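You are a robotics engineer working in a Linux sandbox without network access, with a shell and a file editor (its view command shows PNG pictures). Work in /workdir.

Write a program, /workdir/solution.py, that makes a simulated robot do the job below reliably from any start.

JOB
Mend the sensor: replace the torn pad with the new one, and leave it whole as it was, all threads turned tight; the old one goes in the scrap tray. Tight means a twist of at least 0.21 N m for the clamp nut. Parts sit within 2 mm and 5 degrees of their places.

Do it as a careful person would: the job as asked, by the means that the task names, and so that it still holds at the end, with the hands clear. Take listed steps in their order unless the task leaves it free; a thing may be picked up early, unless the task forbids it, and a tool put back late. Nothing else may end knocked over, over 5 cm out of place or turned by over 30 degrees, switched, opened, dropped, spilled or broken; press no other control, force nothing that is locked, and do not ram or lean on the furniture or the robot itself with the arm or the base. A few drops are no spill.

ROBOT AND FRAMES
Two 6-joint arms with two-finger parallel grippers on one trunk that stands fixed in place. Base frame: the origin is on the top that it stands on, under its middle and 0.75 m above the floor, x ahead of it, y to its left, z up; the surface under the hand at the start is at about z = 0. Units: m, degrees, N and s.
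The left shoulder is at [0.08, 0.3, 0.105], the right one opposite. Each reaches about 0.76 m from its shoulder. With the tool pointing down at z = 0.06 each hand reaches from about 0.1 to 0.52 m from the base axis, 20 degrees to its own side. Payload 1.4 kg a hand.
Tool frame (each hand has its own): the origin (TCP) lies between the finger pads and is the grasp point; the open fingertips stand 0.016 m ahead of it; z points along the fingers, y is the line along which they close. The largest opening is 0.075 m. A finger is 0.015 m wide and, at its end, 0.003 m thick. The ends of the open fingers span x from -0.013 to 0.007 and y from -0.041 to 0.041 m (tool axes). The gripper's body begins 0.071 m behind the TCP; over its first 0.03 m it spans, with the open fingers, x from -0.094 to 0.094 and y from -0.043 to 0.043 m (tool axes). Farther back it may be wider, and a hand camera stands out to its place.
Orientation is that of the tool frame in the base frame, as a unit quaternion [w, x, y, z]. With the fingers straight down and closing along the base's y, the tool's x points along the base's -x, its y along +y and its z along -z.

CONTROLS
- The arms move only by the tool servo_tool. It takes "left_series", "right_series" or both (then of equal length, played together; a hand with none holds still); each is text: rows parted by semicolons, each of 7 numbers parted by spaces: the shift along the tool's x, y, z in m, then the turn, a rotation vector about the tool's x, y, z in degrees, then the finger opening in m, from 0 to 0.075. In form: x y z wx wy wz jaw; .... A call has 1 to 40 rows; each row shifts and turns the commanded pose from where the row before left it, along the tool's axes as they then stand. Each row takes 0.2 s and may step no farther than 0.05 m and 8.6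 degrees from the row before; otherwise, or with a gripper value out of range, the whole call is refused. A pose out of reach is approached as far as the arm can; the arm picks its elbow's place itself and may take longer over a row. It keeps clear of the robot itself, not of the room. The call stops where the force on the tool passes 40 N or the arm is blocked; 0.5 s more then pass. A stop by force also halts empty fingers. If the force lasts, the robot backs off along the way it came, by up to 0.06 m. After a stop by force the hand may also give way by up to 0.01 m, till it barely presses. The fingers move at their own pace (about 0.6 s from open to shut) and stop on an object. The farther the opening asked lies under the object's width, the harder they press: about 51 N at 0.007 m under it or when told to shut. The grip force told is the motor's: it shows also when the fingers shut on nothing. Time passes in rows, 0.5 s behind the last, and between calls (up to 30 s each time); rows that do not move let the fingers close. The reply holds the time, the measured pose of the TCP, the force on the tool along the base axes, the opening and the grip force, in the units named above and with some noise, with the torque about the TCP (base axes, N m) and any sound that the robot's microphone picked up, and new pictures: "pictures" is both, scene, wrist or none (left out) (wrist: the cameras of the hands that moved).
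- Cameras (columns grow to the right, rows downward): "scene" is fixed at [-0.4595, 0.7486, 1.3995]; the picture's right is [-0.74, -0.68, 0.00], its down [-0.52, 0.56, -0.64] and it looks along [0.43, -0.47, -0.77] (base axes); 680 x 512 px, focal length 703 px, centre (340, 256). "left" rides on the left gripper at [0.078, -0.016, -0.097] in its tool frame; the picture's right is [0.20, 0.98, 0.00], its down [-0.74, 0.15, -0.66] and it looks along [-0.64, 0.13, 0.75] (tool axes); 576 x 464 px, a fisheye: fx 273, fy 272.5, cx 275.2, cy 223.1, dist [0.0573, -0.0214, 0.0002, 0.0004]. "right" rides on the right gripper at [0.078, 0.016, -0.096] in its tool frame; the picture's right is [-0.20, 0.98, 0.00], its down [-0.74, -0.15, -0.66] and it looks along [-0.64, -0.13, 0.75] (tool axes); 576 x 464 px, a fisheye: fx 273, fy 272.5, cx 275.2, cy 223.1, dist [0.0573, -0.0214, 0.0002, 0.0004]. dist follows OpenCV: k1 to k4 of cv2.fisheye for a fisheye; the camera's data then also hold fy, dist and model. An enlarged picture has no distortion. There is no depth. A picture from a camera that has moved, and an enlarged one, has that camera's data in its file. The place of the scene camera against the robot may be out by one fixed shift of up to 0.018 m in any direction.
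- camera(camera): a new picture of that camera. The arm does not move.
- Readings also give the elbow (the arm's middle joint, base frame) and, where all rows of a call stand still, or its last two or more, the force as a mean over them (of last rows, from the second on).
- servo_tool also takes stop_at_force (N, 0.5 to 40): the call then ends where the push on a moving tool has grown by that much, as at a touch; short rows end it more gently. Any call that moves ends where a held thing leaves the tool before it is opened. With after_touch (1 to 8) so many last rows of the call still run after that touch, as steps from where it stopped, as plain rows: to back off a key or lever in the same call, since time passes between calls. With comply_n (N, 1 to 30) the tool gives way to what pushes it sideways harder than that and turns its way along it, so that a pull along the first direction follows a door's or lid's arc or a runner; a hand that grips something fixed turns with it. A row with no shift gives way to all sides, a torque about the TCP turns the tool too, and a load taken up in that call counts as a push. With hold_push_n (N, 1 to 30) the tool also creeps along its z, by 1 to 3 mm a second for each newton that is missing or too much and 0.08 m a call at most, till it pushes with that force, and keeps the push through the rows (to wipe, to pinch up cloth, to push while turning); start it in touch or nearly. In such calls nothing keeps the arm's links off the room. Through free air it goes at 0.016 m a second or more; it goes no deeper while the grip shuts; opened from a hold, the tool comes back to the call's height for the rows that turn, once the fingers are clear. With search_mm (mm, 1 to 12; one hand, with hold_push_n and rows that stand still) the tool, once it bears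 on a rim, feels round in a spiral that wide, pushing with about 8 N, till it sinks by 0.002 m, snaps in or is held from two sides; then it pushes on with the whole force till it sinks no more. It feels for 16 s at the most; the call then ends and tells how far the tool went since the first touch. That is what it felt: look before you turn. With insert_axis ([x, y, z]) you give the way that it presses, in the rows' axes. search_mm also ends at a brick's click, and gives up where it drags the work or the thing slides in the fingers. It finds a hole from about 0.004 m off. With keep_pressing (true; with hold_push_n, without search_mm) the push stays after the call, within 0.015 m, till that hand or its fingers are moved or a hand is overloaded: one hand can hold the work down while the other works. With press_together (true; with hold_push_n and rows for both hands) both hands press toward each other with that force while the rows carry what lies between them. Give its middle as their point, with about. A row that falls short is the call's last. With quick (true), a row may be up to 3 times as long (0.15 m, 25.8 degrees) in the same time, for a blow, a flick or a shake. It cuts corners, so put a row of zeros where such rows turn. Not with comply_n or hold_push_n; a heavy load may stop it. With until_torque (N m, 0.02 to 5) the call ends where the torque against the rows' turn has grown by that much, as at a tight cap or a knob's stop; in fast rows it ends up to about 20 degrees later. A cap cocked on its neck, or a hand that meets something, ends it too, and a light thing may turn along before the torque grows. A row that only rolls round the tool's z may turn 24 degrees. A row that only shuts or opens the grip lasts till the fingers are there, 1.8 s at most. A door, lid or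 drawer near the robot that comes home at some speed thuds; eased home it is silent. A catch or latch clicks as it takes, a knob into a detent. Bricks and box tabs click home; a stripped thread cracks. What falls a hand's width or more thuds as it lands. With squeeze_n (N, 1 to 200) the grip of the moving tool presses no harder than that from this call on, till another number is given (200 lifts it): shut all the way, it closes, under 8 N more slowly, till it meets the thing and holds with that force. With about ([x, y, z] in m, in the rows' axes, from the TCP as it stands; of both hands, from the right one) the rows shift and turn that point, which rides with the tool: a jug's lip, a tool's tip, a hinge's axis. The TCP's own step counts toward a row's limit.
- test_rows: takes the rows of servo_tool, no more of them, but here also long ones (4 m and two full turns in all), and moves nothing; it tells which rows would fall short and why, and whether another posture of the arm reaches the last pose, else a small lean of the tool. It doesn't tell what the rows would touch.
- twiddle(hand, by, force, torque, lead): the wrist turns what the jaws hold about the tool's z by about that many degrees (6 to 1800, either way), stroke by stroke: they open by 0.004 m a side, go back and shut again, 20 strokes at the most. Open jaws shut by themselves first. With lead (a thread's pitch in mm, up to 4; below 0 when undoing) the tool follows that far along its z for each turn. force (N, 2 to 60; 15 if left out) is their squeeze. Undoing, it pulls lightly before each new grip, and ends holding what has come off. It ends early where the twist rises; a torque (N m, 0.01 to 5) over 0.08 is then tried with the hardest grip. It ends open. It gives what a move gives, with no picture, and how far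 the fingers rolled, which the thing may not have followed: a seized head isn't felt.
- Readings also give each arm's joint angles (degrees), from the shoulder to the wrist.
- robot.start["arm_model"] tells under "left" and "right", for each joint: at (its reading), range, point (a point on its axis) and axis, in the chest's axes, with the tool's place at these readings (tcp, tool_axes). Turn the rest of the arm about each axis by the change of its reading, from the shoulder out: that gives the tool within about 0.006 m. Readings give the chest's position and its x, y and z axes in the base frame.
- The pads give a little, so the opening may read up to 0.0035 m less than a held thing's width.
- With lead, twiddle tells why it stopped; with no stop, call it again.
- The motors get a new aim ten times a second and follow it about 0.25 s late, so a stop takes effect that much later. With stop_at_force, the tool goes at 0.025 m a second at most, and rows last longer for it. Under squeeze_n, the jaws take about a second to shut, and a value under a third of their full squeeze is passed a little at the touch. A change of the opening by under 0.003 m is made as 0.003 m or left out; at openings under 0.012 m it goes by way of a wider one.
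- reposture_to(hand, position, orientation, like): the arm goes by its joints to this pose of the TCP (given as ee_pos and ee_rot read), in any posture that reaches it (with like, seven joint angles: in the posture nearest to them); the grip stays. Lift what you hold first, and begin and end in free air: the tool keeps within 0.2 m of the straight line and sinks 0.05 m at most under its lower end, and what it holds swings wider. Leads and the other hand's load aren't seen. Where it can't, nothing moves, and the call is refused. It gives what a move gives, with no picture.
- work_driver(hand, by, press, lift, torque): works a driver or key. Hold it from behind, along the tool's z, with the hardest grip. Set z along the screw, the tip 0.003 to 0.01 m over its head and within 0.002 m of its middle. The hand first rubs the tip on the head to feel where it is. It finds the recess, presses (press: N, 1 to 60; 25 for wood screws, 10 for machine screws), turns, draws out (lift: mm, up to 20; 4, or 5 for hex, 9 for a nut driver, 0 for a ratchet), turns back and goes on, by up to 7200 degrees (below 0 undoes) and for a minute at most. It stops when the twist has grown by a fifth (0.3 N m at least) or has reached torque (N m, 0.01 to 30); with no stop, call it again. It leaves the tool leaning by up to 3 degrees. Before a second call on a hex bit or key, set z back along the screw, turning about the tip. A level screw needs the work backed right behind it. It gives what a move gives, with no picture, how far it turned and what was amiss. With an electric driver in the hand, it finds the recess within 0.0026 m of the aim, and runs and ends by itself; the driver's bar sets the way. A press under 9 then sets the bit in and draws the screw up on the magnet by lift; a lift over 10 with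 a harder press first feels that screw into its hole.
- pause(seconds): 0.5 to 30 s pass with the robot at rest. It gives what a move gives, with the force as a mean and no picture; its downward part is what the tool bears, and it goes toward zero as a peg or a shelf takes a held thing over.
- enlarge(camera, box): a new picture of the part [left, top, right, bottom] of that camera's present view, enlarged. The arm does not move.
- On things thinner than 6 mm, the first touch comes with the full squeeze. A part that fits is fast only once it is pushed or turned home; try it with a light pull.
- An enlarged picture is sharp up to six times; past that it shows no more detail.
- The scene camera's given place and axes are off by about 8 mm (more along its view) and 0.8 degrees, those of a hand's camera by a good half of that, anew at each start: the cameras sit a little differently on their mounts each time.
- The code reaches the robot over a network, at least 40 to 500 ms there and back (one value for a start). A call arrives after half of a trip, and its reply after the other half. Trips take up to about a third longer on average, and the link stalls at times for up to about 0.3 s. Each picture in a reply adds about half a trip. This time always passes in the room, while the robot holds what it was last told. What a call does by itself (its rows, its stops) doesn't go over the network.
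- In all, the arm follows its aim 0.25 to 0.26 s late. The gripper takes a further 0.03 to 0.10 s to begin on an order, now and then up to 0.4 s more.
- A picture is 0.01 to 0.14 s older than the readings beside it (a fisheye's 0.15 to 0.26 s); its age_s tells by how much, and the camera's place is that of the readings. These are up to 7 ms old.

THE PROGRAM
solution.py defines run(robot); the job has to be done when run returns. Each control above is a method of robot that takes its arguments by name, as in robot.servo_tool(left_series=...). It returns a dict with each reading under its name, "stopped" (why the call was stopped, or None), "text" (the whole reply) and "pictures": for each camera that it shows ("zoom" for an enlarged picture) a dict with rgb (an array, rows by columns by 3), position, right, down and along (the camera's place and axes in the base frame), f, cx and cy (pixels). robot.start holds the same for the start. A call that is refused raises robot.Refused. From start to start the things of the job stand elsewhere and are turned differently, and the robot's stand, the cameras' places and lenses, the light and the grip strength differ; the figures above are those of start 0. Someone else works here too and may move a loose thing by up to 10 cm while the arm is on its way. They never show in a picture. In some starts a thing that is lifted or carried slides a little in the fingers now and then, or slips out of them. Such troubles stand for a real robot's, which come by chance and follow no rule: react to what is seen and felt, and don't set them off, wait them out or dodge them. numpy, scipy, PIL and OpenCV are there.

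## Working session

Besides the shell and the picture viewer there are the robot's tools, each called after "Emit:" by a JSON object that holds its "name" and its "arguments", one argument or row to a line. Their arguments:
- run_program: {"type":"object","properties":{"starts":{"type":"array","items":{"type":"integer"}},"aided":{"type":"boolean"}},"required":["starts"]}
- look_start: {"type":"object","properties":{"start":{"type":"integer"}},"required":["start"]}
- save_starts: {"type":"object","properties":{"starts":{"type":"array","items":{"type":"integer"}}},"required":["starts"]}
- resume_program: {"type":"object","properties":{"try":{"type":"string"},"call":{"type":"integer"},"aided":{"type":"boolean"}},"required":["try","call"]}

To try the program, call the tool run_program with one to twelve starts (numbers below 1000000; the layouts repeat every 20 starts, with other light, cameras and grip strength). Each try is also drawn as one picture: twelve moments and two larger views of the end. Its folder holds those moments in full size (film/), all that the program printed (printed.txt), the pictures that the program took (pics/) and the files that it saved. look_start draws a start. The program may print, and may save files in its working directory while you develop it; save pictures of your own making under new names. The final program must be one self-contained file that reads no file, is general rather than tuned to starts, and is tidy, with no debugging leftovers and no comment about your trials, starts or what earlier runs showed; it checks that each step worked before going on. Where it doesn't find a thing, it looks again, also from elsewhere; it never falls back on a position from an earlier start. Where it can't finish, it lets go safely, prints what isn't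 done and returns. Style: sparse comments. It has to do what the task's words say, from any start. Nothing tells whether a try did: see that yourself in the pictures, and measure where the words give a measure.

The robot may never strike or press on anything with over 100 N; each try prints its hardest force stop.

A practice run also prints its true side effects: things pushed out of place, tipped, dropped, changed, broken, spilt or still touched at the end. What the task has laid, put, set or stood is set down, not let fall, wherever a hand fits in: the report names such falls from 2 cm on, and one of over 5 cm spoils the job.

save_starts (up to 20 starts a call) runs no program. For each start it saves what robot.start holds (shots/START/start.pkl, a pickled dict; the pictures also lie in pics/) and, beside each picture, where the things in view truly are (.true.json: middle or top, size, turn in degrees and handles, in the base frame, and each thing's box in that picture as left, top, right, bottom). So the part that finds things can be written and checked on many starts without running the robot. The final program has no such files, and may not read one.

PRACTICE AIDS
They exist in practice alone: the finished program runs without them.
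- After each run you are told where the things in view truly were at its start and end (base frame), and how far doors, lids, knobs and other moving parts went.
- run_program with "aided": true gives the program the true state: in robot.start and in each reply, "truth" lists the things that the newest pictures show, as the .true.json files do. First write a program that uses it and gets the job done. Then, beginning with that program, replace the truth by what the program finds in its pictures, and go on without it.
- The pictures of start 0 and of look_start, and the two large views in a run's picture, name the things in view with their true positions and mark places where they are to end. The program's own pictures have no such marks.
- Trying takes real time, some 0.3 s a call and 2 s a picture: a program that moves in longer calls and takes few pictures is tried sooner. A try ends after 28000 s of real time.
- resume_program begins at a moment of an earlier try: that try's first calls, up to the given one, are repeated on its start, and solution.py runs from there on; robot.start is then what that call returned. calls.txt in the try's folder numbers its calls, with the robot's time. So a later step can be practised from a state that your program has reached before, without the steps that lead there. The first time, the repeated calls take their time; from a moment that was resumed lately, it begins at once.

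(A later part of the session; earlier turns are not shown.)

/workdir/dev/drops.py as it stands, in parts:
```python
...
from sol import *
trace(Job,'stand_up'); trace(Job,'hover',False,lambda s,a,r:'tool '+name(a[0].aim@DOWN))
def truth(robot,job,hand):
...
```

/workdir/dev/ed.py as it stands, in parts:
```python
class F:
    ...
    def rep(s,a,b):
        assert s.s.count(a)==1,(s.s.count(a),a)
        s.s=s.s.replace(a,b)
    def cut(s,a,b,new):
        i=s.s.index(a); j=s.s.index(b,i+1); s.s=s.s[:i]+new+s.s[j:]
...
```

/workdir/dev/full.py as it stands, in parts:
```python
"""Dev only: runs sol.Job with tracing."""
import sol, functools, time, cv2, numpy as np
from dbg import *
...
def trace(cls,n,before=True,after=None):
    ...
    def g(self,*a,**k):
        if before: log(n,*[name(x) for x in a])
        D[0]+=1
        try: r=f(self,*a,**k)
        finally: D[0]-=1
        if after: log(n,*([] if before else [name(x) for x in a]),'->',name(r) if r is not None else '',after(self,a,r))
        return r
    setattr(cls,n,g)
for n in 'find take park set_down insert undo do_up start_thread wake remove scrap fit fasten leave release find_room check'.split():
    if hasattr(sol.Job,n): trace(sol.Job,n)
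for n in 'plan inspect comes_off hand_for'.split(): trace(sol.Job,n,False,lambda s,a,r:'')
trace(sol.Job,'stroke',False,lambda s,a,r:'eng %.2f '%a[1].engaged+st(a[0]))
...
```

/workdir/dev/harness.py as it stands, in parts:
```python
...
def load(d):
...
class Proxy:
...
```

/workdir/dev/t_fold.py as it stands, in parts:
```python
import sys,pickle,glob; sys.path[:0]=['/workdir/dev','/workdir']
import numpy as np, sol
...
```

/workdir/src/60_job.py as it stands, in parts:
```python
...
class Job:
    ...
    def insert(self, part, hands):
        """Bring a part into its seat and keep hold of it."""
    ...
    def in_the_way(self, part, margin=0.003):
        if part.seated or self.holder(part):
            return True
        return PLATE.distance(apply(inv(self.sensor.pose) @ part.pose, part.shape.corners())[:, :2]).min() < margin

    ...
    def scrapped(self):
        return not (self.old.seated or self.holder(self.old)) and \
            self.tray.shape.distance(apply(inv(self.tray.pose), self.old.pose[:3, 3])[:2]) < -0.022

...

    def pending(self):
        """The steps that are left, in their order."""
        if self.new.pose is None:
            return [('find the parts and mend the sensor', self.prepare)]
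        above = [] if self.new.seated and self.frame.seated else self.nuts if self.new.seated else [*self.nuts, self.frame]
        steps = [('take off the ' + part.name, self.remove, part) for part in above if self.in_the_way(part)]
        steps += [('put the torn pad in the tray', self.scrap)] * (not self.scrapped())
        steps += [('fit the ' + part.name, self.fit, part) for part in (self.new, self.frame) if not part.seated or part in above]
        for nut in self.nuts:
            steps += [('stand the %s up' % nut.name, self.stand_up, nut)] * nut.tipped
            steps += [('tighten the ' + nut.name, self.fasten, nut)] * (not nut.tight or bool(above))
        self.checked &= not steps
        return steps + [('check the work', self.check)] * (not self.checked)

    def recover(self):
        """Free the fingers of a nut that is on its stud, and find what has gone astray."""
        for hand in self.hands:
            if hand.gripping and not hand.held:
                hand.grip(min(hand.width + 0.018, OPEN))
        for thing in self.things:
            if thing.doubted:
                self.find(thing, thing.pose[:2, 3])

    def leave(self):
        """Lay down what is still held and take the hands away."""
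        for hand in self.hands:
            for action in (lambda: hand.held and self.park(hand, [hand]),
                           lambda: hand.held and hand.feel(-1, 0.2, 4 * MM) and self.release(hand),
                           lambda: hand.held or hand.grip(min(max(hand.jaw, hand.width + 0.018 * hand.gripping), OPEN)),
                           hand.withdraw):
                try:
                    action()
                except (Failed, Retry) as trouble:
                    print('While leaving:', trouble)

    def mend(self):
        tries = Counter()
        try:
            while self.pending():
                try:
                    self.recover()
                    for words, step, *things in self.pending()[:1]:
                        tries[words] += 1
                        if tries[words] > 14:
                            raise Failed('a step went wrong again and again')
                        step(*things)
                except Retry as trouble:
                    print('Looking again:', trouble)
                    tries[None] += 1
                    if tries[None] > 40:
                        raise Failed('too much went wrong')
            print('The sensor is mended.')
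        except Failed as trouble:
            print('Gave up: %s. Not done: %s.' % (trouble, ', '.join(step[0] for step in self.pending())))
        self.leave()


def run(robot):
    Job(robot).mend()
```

Emit:
{"name": "run_program", "arguments": {
  "starts": [41,42,43,44,46,48,50,51,52,54,55,58],
  "aided": true
}}

```text
start 41: the program ran to its end; ended at 291 s after 127 calls; force stops 0; side effects: none; picture: runs/022_start41/film.png
truly, at the start (base frame, m): touch sensor middle [0.265, 0.044, 0.032], turned -73.0 degrees; pad middle [0.337, 0.244, 0.017], turned 40.0 degrees; clamp frame middle [0.265, 0.044, 0.052], turned -73.0 degrees; clamp nut middle [0.252, 0.087, 0.063], turned -73.0 degrees; clamp nut middle [0.279, 0.0, 0.063], turned -73.0 degrees; torn pad middle [0.265, 0.044, 0.052], turned -73.0 degrees; scrap top [0.369, -0.233, 0.004], turned -106.0 degrees; kitting board middle [0.373, 0.248, 0.004], turned -90.0 degrees; scrap tray middle [0.369, -0.233, 0.013], turned -106.0 degrees; small white box middle [0.531, 0.401, 0.034], turned -90.0 degrees; leaflet middle [0.565, 0.089, 0.133], turned -91.0 degrees; violet test lamp middle [0.486, -0.536, 0.042], turned 142.0 degrees; test lamp switch middle [0.467, -0.561, 0.03], turned to 7.0 degrees (shut -7.0, open 7.0); tracker power switch middle [0.495, -0.7, 0.051], turned to -7.0 degrees (shut -7.0, open 7.0); mailer box lid middle [0.79, -0.097, 0.075], turned to -0.0 degrees (shut 0.0, open 125.0)
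truly, at the end (base frame, m): touch sensor middle [0.265, 0.044, 0.032], turned -73.0 degrees; pad middle [0.337, 0.244, 0.017], turned 40.0 degrees; clamp frame middle [0.265, 0.044, 0.052], turned -73.0 degrees; clamp nut middle [0.252, 0.087, 0.063], turned -73.0 degrees; clamp nut middle [0.245, 0.209, 0.008], turned -125.0 degrees; torn pad middle [0.265, 0.044, 0.052], turned -73.0 degrees; scrap top [0.369, -0.233, 0.004], turned -106.0 degrees; kitting board middle [0.373, 0.248, 0.004], turned -90.0 degrees; grey lead middle [0.126, -0.644, 0.011]; scrap tray middle [0.369, -0.233, 0.013], turned -106.0 degrees; test lamp switch middle [0.467, -0.561, 0.03], turned to 7.0 degrees (shut -7.0, open 7.0); violet test lamp middle [0.486, -0.536, 0.042], turned 142.0 degrees; grey plug middle [0.028, -0.62, 0.015], turned -90.0 degrees; leaflet middle [0.565, 0.089, 0.133], turned -91.0 degrees; grey plug middle [0.028, -0.668, 0.015], turned -90.0 degrees; small white box middle [0.531, 0.401, 0.034], turned -90.0 degrees
truly, parts that move: test lamp switch turns from -7 (shut) to 7 (open) degrees: 7 at the start, 7 to 7 on the way, 7 at the end; tracker power switch turns from -7 (shut) to 7 (open) degrees: -7 at the start, -7 to -7 on the way, -7 at the end; mailer box lid turns from 0 (shut) to 125 (open) degrees: -0 at the start, -0 to -0 on the way, -0 at the end
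CRASH

start 42: the program ran to its end; ended at 219 s after 113 calls; force stops 0; side effects: none; picture: runs/022_start42/film.png
truly, at the start (base frame, m): touch sensor middle [0.31, -0.006, 0.032], turned -131.0 degrees; pad middle [0.294, 0.416, 0.016], turned -173.0 degrees; clamp frame middle [0.31, -0.006, 0.052], turned -131.0 degrees; clamp nut middle [0.34, 0.028, 0.063], turned -131.0 degrees; clamp nut middle [0.28, -0.041, 0.063], turned -131.0 degrees; torn pad middle [0.31, -0.006, 0.052], turned -131.0 degrees; scrap top [0.317, -0.221, 0.004], turned -73.0 degrees; kitting board middle [0.328, 0.343, 0.004], turned -88.0 degrees; scrap tray middle [0.317, -0.221, 0.013], turned -73.0 degrees; violet test lamp middle [0.436, -0.436, 0.042], turned 142.0 degrees; test lamp switch middle [0.417, -0.461, 0.03], turned to 7.0 degrees (shut -7.0, open 7.0); leaflet middle [0.525, 0.1, 0.133], turned -90.0 degrees; small white box middle [0.481, 0.501, 0.034], turned -90.0 degrees; tracker power switch middle [0.445, -0.6, 0.051], turned to -7.0 degrees (shut -7.0, open 7.0); log key middle [0.445, -0.65, 0.048], slid to -0.0 (shut 0.0, open 0.005); calibration key middle [0.445, -0.7, 0.048], slid to -0.0 (shut 0.0, open 0.005)
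truly, at the end (base frame, m): touch sensor middle [0.31, -0.006, 0.032], turned -131.0 degrees; pad middle [0.294, 0.416, 0.016], turned -173.0 degrees; clamp frame middle [0.31, -0.006, 0.052], turned -131.0 degrees; clamp nut middle [0.34, 0.029, 0.063], turned -131.0 degrees; clamp nut middle [0.225, -0.03, 0.029], turned -48.0 degrees; torn pad middle [0.31, -0.006, 0.052], turned -131.0 degrees; scrap top [0.317, -0.221, 0.004], turned -73.0 degrees; scrap tray middle [0.317, -0.221, 0.013], turned -73.0 degrees; kitting board middle [0.328, 0.343, 0.004], turned -88.0 degrees; small white box middle [0.481, 0.501, 0.034], turned -90.0 degrees; leaflet middle [0.525, 0.1, 0.133], turned -90.0 degrees; violet test lamp middle [0.436, -0.436, 0.042], turned 142.0 degrees; table scale middle [0.28, 0.825, 0.009], turned -90.0 degrees; test lamp switch middle [0.417, -0.461, 0.03], turned to 7.0 degrees (shut -7.0, open 7.0)
truly, parts that move: test lamp switch turns from -7 (shut) to 7 (open) degrees: 7 at the start, 7 to 7 on the way, 7 at the end; tracker power switch turns from -7 (shut) to 7 (open) degrees: -7 at the start, -7 to -7 on the way, -7 at the end; log key slides from 0 (shut) to 5 (open) mm: -0 at the start, -0 to -0 on the way, -0 at the end; calibration key slides from 0 (shut) to 5 (open) mm: -0 at the start, -0 to -0 on the way, -0 at the end; record key slides from 0 (shut) to 5 (open) mm: -0 at the start, -0 to -0 on the way, -0 at the end
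CRASH

start 43: the program ran to its end; ended at 260 s after 121 calls; force stops 0; side effects: none; picture: runs/022_start43/film.png
truly, at the start (base frame, m): touch sensor middle [0.319, 0.085, 0.032], turned -88.0 degrees; pad middle [0.311, 0.324, 0.017], turned -92.0 degrees; clamp frame middle [0.319, 0.085, 0.052], turned -88.0 degrees; clamp nut middle [0.318, 0.131, 0.063], turned -88.0 degrees; clamp nut middle [0.321, 0.039, 0.063], turned -88.0 degrees; torn pad middle [0.319, 0.085, 0.052], turned -88.0 degrees; scrap top [0.326, -0.178, 0.004], turned -121.0 degrees; kitting board middle [0.356, 0.302, 0.004], turned -78.0 degrees; scrap tray middle [0.326, -0.178, 0.013], turned -121.0 degrees; small white box middle [0.531, 0.451, 0.034], turned -90.0 degrees; violet test lamp middle [0.486, -0.486, 0.042], turned 142.0 degrees; test lamp switch middle [0.467, -0.511, 0.03], turned to 7.0 degrees (shut -7.0, open 7.0); leaflet middle [0.558, 0.095, 0.133], turned -90.0 degrees; tracker power switch middle [0.495, -0.65, 0.051], turned to -7.0 degrees (shut -7.0, open 7.0); log key middle [0.495, -0.7, 0.048], slid to -0.0 (shut 0.0, open 0.005)
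truly, at the end (base frame, m): touch sensor middle [0.319, 0.085, 0.032], turned -88.0 degrees; pad middle [0.311, 0.324, 0.017], turned -92.0 degrees; clamp frame middle [0.319, 0.085, 0.052], turned -88.0 degrees; clamp nut middle [0.318, 0.131, 0.063], turned -88.0 degrees; clamp nut middle [0.201, 0.008, 0.008], turned 175.0 degrees; torn pad middle [0.319, 0.085, 0.052], turned -88.0 degrees; scrap top [0.326, -0.178, 0.004], turned -121.0 degrees; scrap tray middle [0.326, -0.178, 0.013], turned -121.0 degrees; grey lead middle [0.126, -0.594, 0.011]; test lamp switch middle [0.467, -0.511, 0.03], turned to 7.0 degrees (shut -7.0, open 7.0); violet test lamp middle [0.486, -0.486, 0.042], turned 142.0 degrees; grey plug middle [0.028, -0.57, 0.015], turned -90.0 degrees; yellow lead middle [0.125, -0.688, 0.011]; grey plug middle [0.028, -0.618, 0.015], turned -90.0 degrees; kitting board middle [0.356, 0.302, 0.004], turned -78.0 degrees; tracker power switch middle [0.495, -0.65, 0.051], turned to -7.0 degrees (shut -7.0, open 7.0)
truly, parts that move: test lamp switch turns from -7 (shut) to 7 (open) degrees: 7 at the start, 7 to 7 on the way, 7 at the end; tracker power switch turns from -7 (shut) to 7 (open) degrees: -7 at the start, -7 to -7 on the way, -7 at the end; log key slides from 0 (shut) to 5 (open) mm: -0 at the start, -0 to -0 on the way, -0 at the end; table scale tare button slides from 0 (shut) to 2 (open) mm: -0 at the start, -0 to -0 on the way, -0 at the end; calibration key slides from 0 (shut) to 5 (open) mm: -0 at the start, -0 to -0 on the way, -0 at the end
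CRASH

start 44: the program ran to its end; ended at 265 s after 141 calls; force stops 0; side effects: none; picture: runs/022_start44/film.png
truly, at the start (base frame, m): touch sensor middle [0.214, 0.164, 0.032], turned -100.0 degrees; pad middle [0.311, 0.461, 0.009], turned -9.0 degrees; clamp frame middle [0.214, 0.164, 0.052], turned -100.0 degrees; clamp nut middle [0.222, 0.21, 0.063], turned -100.0 degrees; clamp nut middle [0.206, 0.119, 0.063], turned -100.0 degrees; torn pad middle [0.214, 0.164, 0.052], turned -100.0 degrees; scrap top [0.322, -0.265, 0.004], turned -83.0 degrees; kitting board middle [0.385, 0.35, 0.004], turned -107.0 degrees; scrap tray middle [0.322, -0.265, 0.013], turned -83.0 degrees; small white box middle [0.531, 0.451, 0.034], turned -90.0 degrees; violet test lamp middle [0.486, -0.486, 0.042], turned 142.0 degrees; test lamp switch middle [0.467, -0.511, 0.03], turned to 7.0 degrees (shut -7.0, open 7.0); leaflet middle [0.539, -0.023, 0.133], turned -95.0 degrees; tracker power switch middle [0.495, -0.65, 0.051], turned to -7.0 degrees (shut -7.0, open 7.0); log key middle [0.495, -0.7, 0.048], slid to -0.0 (shut 0.0, open 0.005)
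truly, at the end (base frame, m): touch sensor middle [0.214, 0.164, 0.032], turned -100.0 degrees; pad middle [0.311, 0.461, 0.009], turned -9.0 degrees; clamp frame middle [0.214, 0.164, 0.052], turned -100.0 degrees; clamp nut middle [0.222, 0.21, 0.063], turned -100.0 degrees; clamp nut middle [0.243, 0.307, 0.008], turned -123.0 degrees; torn pad middle [0.214, 0.164, 0.052], turned -100.0 degrees; scrap top [0.322, -0.265, 0.004], turned -83.0 degrees; kitting board middle [0.385, 0.35, 0.004], turned -107.0 degrees; grey lead middle [0.126, -0.594, 0.011]; scrap tray middle [0.322, -0.265, 0.013], turned -83.0 degrees; grey plug middle [0.028, -0.57, 0.015], turned -90.0 degrees; test lamp switch middle [0.467, -0.511, 0.03], turned to 7.0 degrees (shut -7.0, open 7.0); violet test lamp middle [0.486, -0.486, 0.042], turned 142.0 degrees; grey plug middle [0.028, -0.618, 0.015], turned -90.0 degrees; yellow lead middle [0.125, -0.688, 0.011]; small white box middle [0.531, 0.451, 0.034], turned -90.0 degrees
truly, parts that move: test lamp switch turns from -7 (shut) to 7 (open) degrees: 7 at the start, 7 to 7 on the way, 7 at the end; tracker power switch turns from -7 (shut) to 7 (open) degrees: -7 at the start, -7 to -7 on the way, -7 at the end; log key slides from 0 (shut) to 5 (open) mm: -0 at the start, -0 to -0 on the way, -0 at the end; table scale tare button slides from 0 (shut) to 2 (open) mm: -0 at the start, -0 to -0 on the way, -0 at the end; calibration key slides from 0 (shut) to 5 (open) mm: -0 at the start, -0 to -0 on the way, -0 at the end
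CRASH

start 46: the program ran to its end; ended at 254 s after 125 calls; force stops 0; side effects: none; picture: runs/022_start46/film.png
truly, at the start (base frame, m): touch sensor middle [0.319, -0.09, 0.032], turned -130.0 degrees; pad middle [0.415, 0.252, 0.017], turned -113.0 degrees; clamp frame middle [0.319, -0.09, 0.052], turned -130.0 degrees; clamp nut middle [0.349, -0.054, 0.063], turned -130.0 degrees; clamp nut middle [0.29, -0.125, 0.063], turned -130.0 degrees; torn pad middle [0.319, -0.09, 0.052], turned -130.0 degrees; scrap top [0.319, -0.322, 0.004], turned -66.0 degrees; scrap tray middle [0.319, -0.322, 0.013], turned -66.0 degrees; kitting board middle [0.384, 0.197, 0.004], turned -79.0 degrees; small white box middle [0.531, 0.351, 0.034], turned -90.0 degrees; leaflet middle [0.547, -0.122, 0.133], turned -85.0 degrees; violet test lamp middle [0.486, -0.586, 0.042], turned 142.0 degrees; test lamp switch middle [0.467, -0.611, 0.03], turned to 7.0 degrees (shut -7.0, open 7.0); table scale tare button middle [0.244, 0.62, 0.019], slid to -0.0 (shut 0.0, open 0.002); table scale middle [0.33, 0.675, 0.009], turned -90.0 degrees; mailer box lid middle [0.79, -0.147, 0.075], turned to -0.0 degrees (shut 0.0, open 125.0)
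truly, at the end (base frame, m): touch sensor middle [0.319, -0.09, 0.032], turned -130.0 degrees; pad middle [0.415, 0.252, 0.017], turned -113.0 degrees; clamp frame middle [0.319, -0.09, 0.052], turned -130.0 degrees; clamp nut middle [0.349, -0.054, 0.063], turned -130.0 degrees; clamp nut middle [0.227, -0.206, 0.008], turned 141.0 degrees; torn pad middle [0.319, -0.09, 0.052], turned -130.0 degrees; scrap top [0.319, -0.322, 0.004], turned -66.0 degrees; scrap tray middle [0.319, -0.322, 0.013], turned -66.0 degrees; table scale tare button middle [0.244, 0.62, 0.019], slid to -0.0 (shut 0.0, open 0.002); table scale middle [0.33, 0.675, 0.009], turned -90.0 degrees; leaflet middle [0.547, -0.122, 0.133], turned -85.0 degrees; kitting board middle [0.384, 0.197, 0.004], turned -79.0 degrees; small white box middle [0.531, 0.351, 0.034], turned -90.0 degrees
truly, parts that move: test lamp switch turns from -7 (shut) to 7 (open) degrees: 7 at the start, 7 to 7 on the way, 7 at the end; table scale tare button slides from 0 (shut) to 2 (open) mm: -0 at the start, -0 to -0 on the way, -0 at the end; mailer box lid turns from 0 (shut) to 125 (open) degrees: -0 at the start, -0 to -0 on the way, -0 at the end; tracker power switch turns from -7 (shut) to 7 (open) degrees: -7 at the start, -7 to -7 on the way, -7 at the end
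CRASH

start 48: the program ran to its end; ended at 258 s after 125 calls; force stops 0; side effects: none; picture: runs/022_start48/film.png
truly, at the start (base frame, m): touch sensor middle [0.304, -0.062, 0.032], turned -71.0 degrees; pad middle [0.4, 0.158, 0.016], turned -72.0 degrees; clamp frame middle [0.304, -0.062, 0.052], turned -71.0 degrees; clamp nut middle [0.289, -0.018, 0.063], turned -71.0 degrees; clamp nut middle [0.319, -0.105, 0.063], turned -71.0 degrees; torn pad middle [0.304, -0.062, 0.052], turned -71.0 degrees; scrap top [0.351, -0.289, 0.004], turned -92.0 degrees; scrap tray middle [0.351, -0.289, 0.013], turned -92.0 degrees; kitting board middle [0.331, 0.225, 0.004], turned -84.0 degrees; small white box middle [0.531, 0.351, 0.034], turned -90.0 degrees; leaflet middle [0.546, -0.112, 0.133], turned -95.0 degrees; violet test lamp middle [0.486, -0.586, 0.042], turned 142.0 degrees; test lamp switch middle [0.467, -0.611, 0.03], turned to 7.0 degrees (shut -7.0, open 7.0); table scale middle [0.33, 0.675, 0.009], turned -90.0 degrees; mailer box lid middle [0.79, -0.147, 0.075], turned to -0.0 degrees (shut 0.0, open 125.0)
truly, at the end (base frame, m): touch sensor middle [0.304, -0.062, 0.032], turned -71.0 degrees; pad middle [0.4, 0.158, 0.016], turned -72.0 degrees; clamp frame middle [0.304, -0.062, 0.052], turned -71.0 degrees; clamp nut middle [0.289, -0.019, 0.063], turned -71.0 degrees; clamp nut middle [0.369, -0.176, 0.008], turned -93.0 degrees; torn pad middle [0.304, -0.062, 0.052], turned -71.0 degrees; scrap top [0.351, -0.289, 0.004], turned -92.0 degrees; scrap tray middle [0.351, -0.289, 0.013], turned -92.0 degrees; leaflet middle [0.546, -0.112, 0.133], turned -95.0 degrees; table scale tare button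 middle [0.244, 0.62, 0.019], slid to -0.0 (shut 0.0, open 0.002); kitting board middle [0.331, 0.225, 0.004], turned -84.0 degrees; table scale middle [0.33, 0.675, 0.009], turned -90.0 degrees; small white box middle [0.531, 0.351, 0.034], turned -90.0 degrees; mailer box lid middle [0.79, -0.147, 0.075], turned to -0.0 degrees (shut 0.0, open 125.0); violet test lamp middle [0.486, -0.586, 0.042], turned 142.0 degrees; test lamp switch middle [0.467, -0.611, 0.03], turned to 7.0 degrees (shut -7.0, open 7.0)
truly, parts that move: test lamp switch turns from -7 (shut) to 7 (open) degrees: 7 at the start, 7 to 7 on the way, 7 at the end; mailer box lid turns from 0 (shut) to 125 (open) degrees: -0 at the start, -0 to -0 on the way, -0 at the end; table scale tare button slides from 0 (shut) to 2 (open) mm: -0 at the start, -0 to -0 on the way, -0 at the end
CRASH

start 50: the program ran to its end; ended at 257 s after 130 calls; force stops 0; side effects: none; picture: runs/022_start50/film.png
truly, at the start (base frame, m): touch sensor middle [0.279, 0.006, 0.032], turned -32.0 degrees; pad middle [0.278, 0.362, 0.017], turned -130.0 degrees; clamp frame middle [0.279, 0.006, 0.052], turned -32.0 degrees; clamp nut middle [0.24, 0.03, 0.063], turned -32.0 degrees; clamp nut middle [0.318, -0.018, 0.063], turned -32.0 degrees; torn pad middle [0.279, 0.006, 0.052], turned -32.0 degrees; scrap top [0.346, -0.21, 0.004], turned -106.0 degrees; kitting board middle [0.294, 0.311, 0.004], turned -124.0 degrees; scrap tray middle [0.346, -0.21, 0.013], turned -106.0 degrees; small white box middle [0.481, 0.451, 0.034], turned -90.0 degrees; leaflet middle [0.519, 0.127, 0.133], turned -91.0 degrees; violet test lamp middle [0.436, -0.486, 0.042], turned 142.0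 degrees; test lamp switch middle [0.417, -0.511, 0.03], turned to 7.0 degrees (shut -7.0, open 7.0); tracker power switch middle [0.445, -0.65, 0.051], turned to -7.0 degrees (shut -7.0, open 7.0); blue marker box middle [0.665, -0.57, 0.034], turned -102.0 degrees; log key middle [0.445, -0.7, 0.048], slid to -0.0 (shut 0.0, open 0.005)
truly, at the end (base frame, m): touch sensor middle [0.279, 0.006, 0.032], turned -32.0 degrees; pad middle [0.278, 0.362, 0.017], turned -130.0 degrees; clamp frame middle [0.279, 0.006, 0.052], turned -32.0 degrees; clamp nut middle [0.24, 0.03, 0.063], turned -32.0 degrees; clamp nut middle [0.22, -0.102, 0.008], turned -125.0 degrees; torn pad middle [0.279, 0.006, 0.052], turned -32.0 degrees; scrap top [0.346, -0.21, 0.004], turned -106.0 degrees; scrap tray middle [0.346, -0.21, 0.013], turned -106.0 degrees; kitting board middle [0.294, 0.311, 0.004], turned -124.0 degrees; small white box middle [0.481, 0.451, 0.034], turned -90.0 degrees; table scale tare button middle [0.194, 0.72, 0.019], slid to -0.0 (shut 0.0, open 0.002); table scale middle [0.28, 0.775, 0.009], turned -90.0 degrees; leaflet middle [0.519, 0.127, 0.133], turned -91.0 degrees; violet test lamp middle [0.436, -0.486, 0.042], turned 142.0 degrees
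truly, parts that move: test lamp switch turns from -7 (shut) to 7 (open) degrees: 7 at the start, 7 to 7 on the way, 7 at the end; tracker power switch turns from -7 (shut) to 7 (open) degrees: -7 at the start, -7 to -7 on the way, -7 at the end; log key slides from 0 (shut) to 5 (open) mm: -0 at the start, -0 to -0 on the way, -0 at the end; table scale tare button slides from 0 (shut) to 2 (open) mm: -0 at the start, -0 to -0 on the way, -0 at the end; mailer box lid turns from 0 (shut) to 125 (open) degrees: -0 at the start, -0 to -0 on the way, -0 at the end
CRASH

start 51: the program ran to its end; ended at 313 s after 147 calls; force stops 0; side effects: none; picture: runs/022_start51/film.png
truly, at the start (base frame, m): touch sensor middle [0.357, 0.054, 0.032], turned -82.0 degrees; pad middle [0.405, 0.238, 0.009], turned 77.0 degrees; clamp frame middle [0.357, 0.054, 0.052], turned -82.0 degrees; clamp nut middle [0.35, 0.1, 0.063], turned -82.0 degrees; clamp nut middle [0.363, 0.009, 0.063], turned -82.0 degrees; torn pad middle [0.357, 0.054, 0.052], turned -82.0 degrees; scrap top [0.323, -0.255, 0.004], turned -128.0 degrees; scrap tray middle [0.323, -0.255, 0.013], turned -128.0 degrees; kitting board middle [0.298, 0.381, 0.004], turned -73.0 degrees; small white box middle [0.531, 0.451, 0.034], turned -90.0 degrees; violet test lamp middle [0.486, -0.486, 0.042], turned 142.0 degrees; test lamp switch middle [0.467, -0.511, 0.03], turned to 7.0 degrees (shut -7.0, open 7.0); leaflet middle [0.563, 0.001, 0.133], turned -93.0 degrees; tracker power switch middle [0.495, -0.65, 0.051], turned to -7.0 degrees (shut -7.0, open 7.0); log key middle [0.495, -0.7, 0.048], slid to -0.0 (shut 0.0, open 0.005)
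truly, at the end (base frame, m): touch sensor middle [0.357, 0.054, 0.032], turned -82.0 degrees; pad middle [0.405, 0.238, 0.009], turned 77.0 degrees; clamp frame middle [0.357, 0.054, 0.052], turned -82.0 degrees; clamp nut middle [0.35, 0.1, 0.063], turned -82.0 degrees; clamp nut middle [0.234, 0.012, 0.008], turned 1.0 degrees; torn pad middle [0.357, 0.054, 0.052], turned -82.0 degrees; scrap top [0.323, -0.255, 0.004], turned -128.0 degrees; grey lead middle [0.126, -0.594, 0.011]; scrap tray middle [0.323, -0.255, 0.013], turned -128.0 degrees; test lamp switch middle [0.467, -0.511, 0.03], turned to 7.0 degrees (shut -7.0, open 7.0); grey plug middle [0.028, -0.57, 0.015], turned -90.0 degrees; violet test lamp middle [0.486, -0.486, 0.042], turned 142.0 degrees; grey plug middle [0.028, -0.618, 0.015], turned -90.0 degrees; yellow lead middle [0.125, -0.688, 0.011]; leaflet middle [0.563, 0.001, 0.133], turned -93.0 degrees; yellow plug middle [0.028, -0.664, 0.015], turned -90.0 degrees
truly, parts that move: test lamp switch turns from -7 (shut) to 7 (open) degrees: 7 at the start, 7 to 7 on the way, 7 at the end; tracker power switch turns from -7 (shut) to 7 (open) degrees: -7 at the start, -7 to -7 on the way, -7 at the end; log key slides from 0 (shut) to 5 (open) mm: -0 at the start, -0 to -0 on the way, -0 at the end; table scale tare button slides from 0 (shut) to 2 (open) mm: -0 at the start, -0 to -0 on the way, -0 at the end; calibration key slides from 0 (shut) to 5 (open) mm: -0 at the start, -0 to -0 on the way, -0 at the end
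CRASH

start 52: the program ran to its end; ended at 252 s after 130 calls; force stops 0; side effects: none; picture: runs/022_start52/film.png
truly, at the start (base frame, m): touch sensor middle [0.164, -0.037, 0.032], turned -60.0 degrees; pad middle [0.272, 0.297, 0.017], turned 62.0 degrees; clamp frame middle [0.164, -0.037, 0.052], turned -60.0 degrees; clamp nut middle [0.141, 0.003, 0.063], turned -60.0 degrees; clamp nut middle [0.187, -0.077, 0.063], turned -60.0 degrees; torn pad middle [0.164, -0.037, 0.052], turned -60.0 degrees; scrap top [0.315, -0.282, 0.004], turned -94.0 degrees; scrap tray middle [0.315, -0.282, 0.013], turned -94.0 degrees; small white box middle [0.481, 0.401, 0.034], turned -90.0 degrees; kitting board middle [0.263, 0.225, 0.004], turned -99.0 degrees; violet test lamp middle [0.436, -0.536, 0.042], turned 142.0 degrees; test lamp switch middle [0.417, -0.561, 0.03], turned to 7.0 degrees (shut -7.0, open 7.0); leaflet middle [0.509, -0.014, 0.133], turned -92.0 degrees; mailer box lid middle [0.74, -0.097, 0.075], turned to -0.0 degrees (shut 0.0, open 125.0); tracker power switch middle [0.445, -0.7, 0.051], turned to -7.0 degrees (shut -7.0, open 7.0); blue marker box middle [0.665, -0.62, 0.034], turned -102.0 degrees
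truly, at the end (base frame, m): touch sensor middle [0.164, -0.037, 0.032], turned -60.0 degrees; pad middle [0.272, 0.297, 0.017], turned 62.0 degrees; clamp frame middle [0.164, -0.037, 0.052], turned -60.0 degrees; clamp nut middle [0.141, 0.003, 0.063], turned -60.0 degrees; clamp nut middle [0.276, -0.14, 0.008], turned -156.0 degrees; torn pad middle [0.164, -0.037, 0.052], turned -60.0 degrees; scrap top [0.315, -0.282, 0.004], turned -94.0 degrees; scrap tray middle [0.315, -0.282, 0.013], turned -94.0 degrees; leaflet middle [0.509, -0.014, 0.133], turned -92.0 degrees; kitting board middle [0.263, 0.225, 0.004], turned -99.0 degrees; table scale tare button middle [0.194, 0.67, 0.019], slid to -0.0 (shut 0.0, open 0.002); small white box middle [0.481, 0.401, 0.034], turned -90.0 degrees; table scale middle [0.28, 0.725, 0.009], turned -90.0 degrees
truly, parts that move: test lamp switch turns from -7 (shut) to 7 (open) degrees: 7 at the start, 7 to 7 on the way, 7 at the end; mailer box lid turns from 0 (shut) to 125 (open) degrees: -0 at the start, -0 to -0 on the way, -0 at the end; tracker power switch turns from -7 (shut) to 7 (open) degrees: -7 at the start, -7 to -7 on the way, -7 at the end; log key slides from 0 (shut) to 5 (open) mm: -0 at the start, -0 to -0 on the way, -0 at the end; calibration key slides from 0 (shut) to 5 (open) mm: -0 at the start, -0 to -0 on the way, -0 at the end; table scale tare button slides from 0 (shut) to 2 (open) mm: -0 at the start, -0 to -0 on the way, -0 at the end
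CRASH

start 54: the program ran to its end; ended at 268 s after 128 calls; force stops 0; side effects: none; picture: runs/022_start54/film.png
truly, at the start (base frame, m): touch sensor middle [0.319, -0.003, 0.032], turned -28.0 degrees; pad middle [0.407, 0.337, 0.017], turned -95.0 degrees; clamp frame middle [0.319, -0.003, 0.052], turned -28.0 degrees; clamp nut middle [0.278, 0.018, 0.063], turned -28.0 degrees; clamp nut middle [0.359, -0.025, 0.063], turned -28.0 degrees; torn pad middle [0.319, -0.003, 0.052], turned -28.0 degrees; scrap top [0.364, -0.256, 0.004], turned -57.0 degrees; scrap tray middle [0.364, -0.256, 0.013], turned -57.0 degrees; kitting board middle [0.363, 0.348, 0.004], turned -80.0 degrees; small white box middle [0.531, 0.451, 0.034], turned -90.0 degrees; violet test lamp middle [0.486, -0.486, 0.042], turned 142.0 degrees; test lamp switch middle [0.467, -0.511, 0.03], turned to 7.0 degrees (shut -7.0, open 7.0); leaflet middle [0.561, 0.067, 0.133], turned -90.0 degrees; tracker power switch middle [0.495, -0.65, 0.051], turned to -7.0 degrees (shut -7.0, open 7.0); grey lead middle [0.126, -0.594, 0.011]; log key middle [0.495, -0.7, 0.048], slid to -0.0 (shut 0.0, open 0.005)
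truly, at the end (base frame, m): touch sensor middle [0.319, -0.003, 0.032], turned -28.0 degrees; pad middle [0.407, 0.337, 0.017], turned -95.0 degrees; clamp frame middle [0.319, -0.003, 0.052], turned -28.0 degrees; clamp nut middle [0.278, 0.018, 0.063], turned -28.0 degrees; clamp nut middle [0.263, -0.112, 0.008], turned -128.0 degrees; torn pad middle [0.319, -0.003, 0.052], turned -28.0 degrees; scrap top [0.364, -0.256, 0.004], turned -57.0 degrees; scrap tray middle [0.364, -0.256, 0.013], turned -57.0 degrees; kitting board middle [0.363, 0.348, 0.004], turned -80.0 degrees; table scale tare button middle [0.244, 0.72, 0.019], slid to -0.0 (shut 0.0, open 0.002); leaflet middle [0.561, 0.067, 0.133], turned -90.0 degrees; small white box middle [0.531, 0.451, 0.034], turned -90.0 degrees; table scale middle [0.33, 0.775, 0.009], turned -90.0 degrees; violet test lamp middle [0.486, -0.486, 0.042], turned 142.0 degrees; test lamp switch middle [0.467, -0.511, 0.03], turned to 7.0 degrees (shut -7.0, open 7.0)
truly, parts that move: test lamp switch turns from -7 (shut) to 7 (open) degrees: 7 at the start, 7 to 7 on the way, 7 at the end; tracker power switch turns from -7 (shut) to 7 (open) degrees: -7 at the start, -7 to -7 on the way, -7 at the end; log key slides from 0 (shut) to 5 (open) mm: -0 at the start, -0 to -0 on the way, -0 at the end; table scale tare button slides from 0 (shut) to 2 (open) mm: -0 at the start, -0 to -0 on the way, -0 at the end; mailer box lid turns from 0 (shut) to 125 (open) degrees: -0 at the start, -0 to -0 on the way, -0 at the end
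CRASH

start 55: the program ran to its end; ended at 284 s after 130 calls; force stops 0; side effects: none; picture: runs/022_start55/film.png
truly, at the start (base frame, m): touch sensor middle [0.235, 0.011, 0.032], turned -65.0 degrees; pad middle [0.287, 0.405, 0.016], turned -14.0 degrees; clamp frame middle [0.235, 0.012, 0.052], turned -65.0 degrees; clamp nut middle [0.216, 0.053, 0.063], turned -65.0 degrees; clamp nut middle [0.254, -0.03, 0.063], turned -65.0 degrees; torn pad middle [0.235, 0.011, 0.052], turned -65.0 degrees; scrap top [0.325, -0.217, 0.004], turned -103.0 degrees; scrap tray middle [0.325, -0.217, 0.013], turned -103.0 degrees; kitting board middle [0.254, 0.312, 0.004], turned -68.0 degrees; leaflet middle [0.494, 0.122, 0.133], turned -92.0 degrees; small white box middle [0.481, 0.451, 0.034], turned -90.0 degrees; violet test lamp middle [0.436, -0.486, 0.042], turned 142.0 degrees; test lamp switch middle [0.417, -0.511, 0.03], turned to 7.0 degrees (shut -7.0, open 7.0); tracker power switch middle [0.445, -0.65, 0.051], turned to -7.0 degrees (shut -7.0, open 7.0); blue marker box middle [0.665, -0.57, 0.034], turned -102.0 degrees; log key middle [0.445, -0.7, 0.048], slid to -0.0 (shut 0.0, open 0.005)
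truly, at the end (base frame, m): touch sensor middle [0.235, 0.011, 0.032], turned -65.0 degrees; pad middle [0.287, 0.405, 0.016], turned -14.0 degrees; clamp frame middle [0.235, 0.011, 0.052], turned -65.0 degrees; clamp nut middle [0.216, 0.053, 0.063], turned -65.0 degrees; clamp nut middle [0.32, -0.091, 0.008], turned -133.0 degrees; torn pad middle [0.235, 0.011, 0.052], turned -65.0 degrees; scrap top [0.325, -0.217, 0.004], turned -103.0 degrees; scrap tray middle [0.325, -0.217, 0.013], turned -103.0 degrees; kitting board middle [0.254, 0.312, 0.004], turned -68.0 degrees; leaflet middle [0.494, 0.122, 0.133], turned -92.0 degrees; small white box middle [0.481, 0.451, 0.034], turned -90.0 degrees; table scale middle [0.28, 0.775, 0.009], turned -90.0 degrees; mailer box lid middle [0.74, -0.047, 0.075], turned to -0.0 degrees (shut 0.0, open 125.0)
truly, parts that move: test lamp switch turns from -7 (shut) to 7 (open) degrees: 7 at the start, 7 to 7 on the way, 7 at the end; tracker power switch turns from -7 (shut) to 7 (open) degrees: -7 at the start, -7 to -7 on the way, -7 at the end; log key slides from 0 (shut) to 5 (open) mm: -0 at the start, -0 to -0 on the way, -0 at the end; table scale tare button slides from 0 (shut) to 2 (open) mm: -0 at the start, -0 to -0 on the way, -0 at the end; calibration key slides from 0 (shut) to 5 (open) mm: -0 at the start, -0 to -0 on the way, -0 at the end; record key slides from 0 (shut) to 5 (open) mm: -0 at the start, -0 to -0 on the way, -0 at the end; mailer box lid turns from 0 (shut) to 125 (open) degrees: -0 at the start, -0 to -0 on the way, -0 at the end
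CRASH

start 58: the program ran to its end; ended at 278 s after 128 calls; force stops 0; side effects: none; picture: runs/022_start58/film.png
truly, at the start (base frame, m): touch sensor middle [0.287, 0.086, 0.032], turned -146.0 degrees; pad middle [0.378, 0.377, 0.009], turned -23.0 degrees; clamp frame middle [0.287, 0.086, 0.052], turned -146.0 degrees; clamp nut middle [0.324, 0.112, 0.063], turned -146.0 degrees; clamp nut middle [0.249, 0.06, 0.063], turned -146.0 degrees; torn pad middle [0.287, 0.086, 0.052], turned -146.0 degrees; scrap top [0.319, -0.299, 0.004], turned -98.0 degrees; kitting board middle [0.377, 0.273, 0.004], turned -90.0 degrees; scrap tray middle [0.319, -0.299, 0.013], turned -98.0 degrees; small white box middle [0.481, 0.401, 0.034], turned -90.0 degrees; leaflet middle [0.507, -0.102, 0.133], turned -90.0 degrees; violet test lamp middle [0.436, -0.536, 0.042], turned 142.0 degrees; test lamp switch middle [0.417, -0.561, 0.03], turned to 7.0 degrees (shut -7.0, open 7.0); mailer box lid middle [0.74, -0.097, 0.075], turned to -0.0 degrees (shut 0.0, open 125.0); tracker power switch middle [0.445, -0.7, 0.051], turned to -7.0 degrees (shut -7.0, open 7.0); blue marker box middle [0.665, -0.62, 0.034], turned -102.0 degrees
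truly, at the end (base frame, m): touch sensor middle [0.287, 0.086, 0.032], turned -146.0 degrees; pad middle [0.378, 0.377, 0.009], turned -23.0 degrees; clamp frame middle [0.287, 0.086, 0.052], turned -146.0 degrees; clamp nut middle [0.324, 0.112, 0.063], turned -146.0 degrees; clamp nut middle [0.254, 0.211, 0.008], turned 133.0 degrees; torn pad middle [0.287, 0.086, 0.052], turned -146.0 degrees; scrap top [0.319, -0.299, 0.004], turned -98.0 degrees; kitting board middle [0.377, 0.273, 0.004], turned -90.0 degrees; scrap tray middle [0.319, -0.299, 0.013], turned -98.0 degrees; test lamp switch middle [0.417, -0.561, 0.03], turned to 7.0 degrees (shut -7.0, open 7.0); violet test lamp middle [0.436, -0.536, 0.042], turned 142.0 degrees; small white box middle [0.481, 0.401, 0.034], turned -90.0 degrees; grey lead middle [0.076, -0.644, 0.011]; grey plug middle [-0.022, -0.62, 0.015], turned -90.0 degrees; tracker power switch middle [0.445, -0.7, 0.051], turned to -7.0 degrees (shut -7.0, open 7.0); yellow lead middle [0.075, -0.738, 0.011]
truly, parts that move: test lamp switch turns from -7 (shut) to 7 (open) degrees: 7 at the start, 7 to 7 on the way, 7 at the end; mailer box lid turns from 0 (shut) to 125 (open) degrees: -0 at the start, -0 to -0 on the way, -0 at the end; tracker power switch turns from -7 (shut) to 7 (open) degrees: -7 at the start, -7 to -7 on the way, -7 at the end; log key slides from 0 (shut) to 5 (open) mm: -0 at the start, -0 to -0 on the way, -0 at the end; table scale tare button slides from 0 (shut) to 2 (open) mm: -0 at the start, -0 to -0 on the way, -0 at the end
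CRASH
```

```bash
cd /workdir; for r in 41 42 43; do tail -12 runs/022_start$r/out.txt | cut -c1-200; done; for r in runs/022_*; do tail -2 $r/out.txt | head -1; done
```

```text
                ~~~~~~~^^^^^^^
  File "/workdir/sol.py", line 1804, in run
    Job(robot).mend()
    ~~~~~~~~~~~~~~~^^
  File "/workdir/sol.py", line 1784, in mend
    while self.pending():
          ~~~~~~~~~~~~^^
  File "/workdir/sol.py", line 1755, in pending
    steps += [('stand the %s up' % nut.name, self.stand_up, nut)] * nut.tipped
             ~~~~~~~~~~~~~~~~~~~~~~~~~~~~~~~~~~~~~~~~~~~~~~~~~~~~~^~~~~~~~~~~~
TypeError: can't multiply sequence by non-int of type 'numpy.bool'
real 293 s
                ~~~~~~~^^^^^^^
  File "/workdir/sol.py", line 1804, in run
    Job(robot).mend()
    ~~~~~~~~~~~~~~~^^
  File "/workdir/sol.py", line 1784, in mend
    while self.pending():
          ~~~~~~~~~~~~^^
  File "/workdir/sol.py", line 1755, in pending
    steps += [('stand the %s up' % nut.name, self.stand_up, nut)] * nut.tipped
             ~~~~~~~~~~~~~~~~~~~~~~~~~~~~~~~~~~~~~~~~~~~~~~~~~~~~~^~~~~~~~~~~~
TypeError: can't multiply sequence by non-int of type 'numpy.bool'
real 251 s
                ~~~~~~~^^^^^^^
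  File "/workdir/sol.py", line 1804, in run
    Job(robot).mend()
    ~~~~~~~~~~~~~~~^^
  File "/workdir/sol.py", line 1784, in mend
    while self.pending():
          ~~~~~~~~~~~~^^
  File "/workdir/sol.py", line 1755, in pending
    steps += [('stand the %s up' % nut.name, self.stand_up, nut)] * nut.tipped
             ~~~~~~~~~~~~~~~~~~~~~~~~~~~~~~~~~~~~~~~~~~~~~~~~~~~~~^~~~~~~~~~~~
TypeError: can't multiply sequence by non-int of type 'numpy.bool'
real 278 s
TypeError: can't multiply sequence by non-int of type 'numpy.bool'
TypeError: can't multiply sequence by non-int of type 'numpy.bool'
TypeError: can't multiply sequence by non-int of type 'numpy.bool'
TypeError: can't multiply sequence by non-int of type 'numpy.bool'
TypeError: can't multiply sequence by non-int of type 'numpy.bool'
TypeError: can't multiply sequence by non-int of type 'numpy.bool'
TypeError: can't multiply sequence by non-int of type 'numpy.bool'
TypeError: can't multiply sequence by non-int of type 'numpy.bool'
TypeError: can't multiply sequence by non-int of type 'numpy.bool'
TypeError: can't multiply sequence by non-int of type 'numpy.bool'
TypeError: can't multiply sequence by non-int of type 'numpy.bool'
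TypeError: can't multiply sequence by non-int of type 'numpy.bool'
```

```bash
cd /workdir; cat > /tmp/e2.py <<'E'
import sys; sys.path.insert(0,'/workdir/dev')
from ed import F
with F('60_job.py') as f:
    f.cut('''    def pending(self):''','''    def recover(self):''','''    def pending(self):
        """The steps that are left, in their order."""
        if self.new.pose is None:
            return [('find the parts and mend the sensor', self.prepare)]
        above = [*self.nuts, self.frame] if not self.new.seated else [] if self.frame.seated else self.nuts
        steps = [('take off the ' + part.name, self.remove, part) for part in above if self.in_the_way(part)]
        if not self.scrapped():
            steps.append(('put the torn pad in the tray', self.scrap))
        for part in (self.new, self.frame):
            if not part.seated or part in above:
                steps.append(('fit the ' + part.name, self.fit, part))
        for nut in self.nuts:
            if nut.tipped:
                steps.append(('stand the %s up' % nut.name, self.stand_up, nut))
            if above or not nut.tight:
                steps.append(('tighten the ' + nut.name, self.fasten, nut))
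        if steps or not self.checked:
            self.checked = False
            steps.append(('check the work', self.check))
        return steps

''')
    f.rep('''        except Failed as trouble:
            print('Gave up''','''        except Exception as trouble:
            print('Gave up''')
    f.rep('''                except (Failed, Retry) as trouble:
                    print('While leaving''','''                except Exception as trouble:
                    print('While leaving''')
E
python /tmp/e2.py; dev/build.sh
python - <<'E'
import re
s=open('/workdir/dev/full.py').read()
if 'traceback' not in s:
    s=s.replace("import sol, functools,","import traceback, sol, functools,")
    s=s.replace("        finally: D[0]-=1\n","        except (sol.Retry,sol.Failed): raise\n        except Exception: traceback.print_exc(file=__import__('sys').stdout); raise\n        finally: D[0]-=1\n")
    s=s.replace("for n in 'find take park","for n in 'stand_up find take park")
    s=s.replace("for n in 'plan inspect","trace(sol.Job,'pending',False); trace(sol.Job,'recover',False); trace(sol.Job,'prepare',False)\nfor n in 'plan inspect")
    open('/workdir/dev/full.py','w').write(s)
E
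sed -i "s/^trace(Job,'stand_up'); //" dev/drops.py
cat > dev/t_replay.py <<'E'
import sys,os; sys.path[:0]=['/workdir/dev','/workdir']
import harness, full
os.makedirs('/tmp/replay',exist_ok=True); os.chdir('/tmp/replay')
L=harness.load('/workdir/runs/'+sys.argv[1])
try: full.run(harness.Proxy(None,L))
except harness.Ended: print('ENDED')
E
python dev/t_replay.py 022_start43 | tail -8 | cut -c1-170; W=150 dev/lg.sh 022_start42 95 113 | head -30
```

```text
 117  254.5    feel -1 0.035 -> True at [190.7 4.1 20.3 y-56.0 t0.2] lag [ 0.7 -0.6 -2.7  0.2 -0.2  0.2] w 26.9 F [ 2.  -4.1 10.3] M [0.04 0.14 0.02]
 117  254.5    release left
--- live from here
 121  259.4    see l clamp nut- 8 q 0.94 n 159 innov [ 0.2  0.4  1.1 -0.   0.1  0. ] [191.6 3.7 -0.1 y-30.2 t0.3] cpu 0.3
 121  259.4 remove clamp nut+
 121  259.4  hand_for clamp nut+ -> left 
 121  259.4  find_room left (left) clamp nut+
ENDED
 95 189.0 stroke right clamp nut- -110 -> eng 1.10 at [283.3 -35.8 81.4 y-59.2 t0.5] lag [0.5 0.1 1.6 0.4 -0.4 -1. ] w 45.8 F [4. 2.7 1.1] M [-0.03 -0
 96 189.0 see r sensor 6 q 1.00 n 544 innov [-0.1 -1.1 0.3 0. -0.2 -0. ] [312.5 0.5 0.3 y52.7 t0.2]
 97 190.3 settle [283.8 -35.6 79.4 y0.0 t180.0] 0.0012 2 -> at [283.9 -35.3 80.0 y-60.7 t0.2] lag [0.3 -0.1 1.1 0.5 -0.5 -0.5] w 45.8 F [3.2 3.5 1.2] 
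 98 191.3 grip 25.0 at [283.4 -35.1 80.0 y-60.6 t0.1] lag [0.8 -0.3 1.1 0.2 -0.3 -0.5] w 27.2 F [4.5 2.9 1.3] M [-0.12 0.15 0.08]
 99 195.9 stroke right clamp nut- 110 -> eng 0.48 at [285.0 -36.8 81.4 y158.2 t0.7] lag [-1.2 1.2 0.4 0.6 0.4 1.6] w 27.0 F [3.7 3.5 0.8] M [0.02 -0.0
 101 201.6 stroke right clamp nut- -110 -> eng 0.48 at [283.4 -35.4 82.5 y-59.9 t0.5] lag [0.4 -0.2 1. 0.4 -0.2 -0.4] w 46.0 F [3.1 1.8 -0.3] M [0. 0.
 102 201.6 see r sensor 6 q 0.99 n 540 innov [-0.2 1.7 -0.3 -0. 0.2 0.6] [310.1 1.7 -0.3 y53.3 t0.2]
 104 204.1 settle [283.8 -35.6 80.0 y0.0 t180.0] 0.0012 2 -> at [285.2 -35.7 79.1 y-60.7 t0.2] lag [-1.4 -0. 1. 0.5 -0.1 0.2] w 46.0 F [3.5 2.6 0.8] M
 105 205.1 grip 25.0 at [284.7 -36.2 78.8 y-60.7 t0.1] lag [-0.8 0.5 1.4 0.5 -0.3 0.2] w 27.4 F [1.5 1.1 0. ] M [-0.01 0. 0.01]
 106 209.8 stroke right clamp nut- 110 -> eng 0.00 at [285.3 -37.3 80.5 y158.6 t0.8] lag [-1.4 1.6 0.3 0.7 0.3 1.2] w 27.2 F [3.6 2.6 1.9] M [0.03 0.0
 111 214.8 feel 1 0.007 -> False at [286.0 -33.5 89.0 y159.2 t0.3] lag [-2.2 -2.1 1.8 0. 0.3 0.6] w 27.2 F [0.5 -0.8 -3.2] M [0. -0.06 -0.02]
 111 214.8 comes_off right clamp nut- -> True 
 111 214.8 park right (right)
 111 214.8 set_down right (0.2325,-0.111,0)
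Looking again: the clamp nut slipped out of the fingers
Traceback (most recent call last):
 File "/workdir/dev/harness.py", line 38, in go
 try: fn(Proxy(robot,load('/workdir/runs/'+replay)[:upto+1] if replay else ()))
 ~~^^^^^^^^^^^^^^^^^^^^^^^^^^^^^^^^^^^^^^^^^^^^^^^^^^^^^^^^^^^^^^^^^^^^^^^
 File "/workdir/dev/full.py", line 53, in run
 R[0]=robot; sol.run(robot); log('END')
 ~~~~~~~^^^^^^^
 File "/workdir/sol.py", line 1804, in run
 Job(robot).mend()
 ~~~~~~~~~~~~~~~^^
 File "/workdir/sol.py", line 1784, in mend
 while self.pending():
 ~~~~~~~~~~~~^^
 File "/workdir/sol.py", line 1755, in pending
 steps += [('stand the %s up' % nut.name, self.stand_up, nut)] * nut.tipped
```

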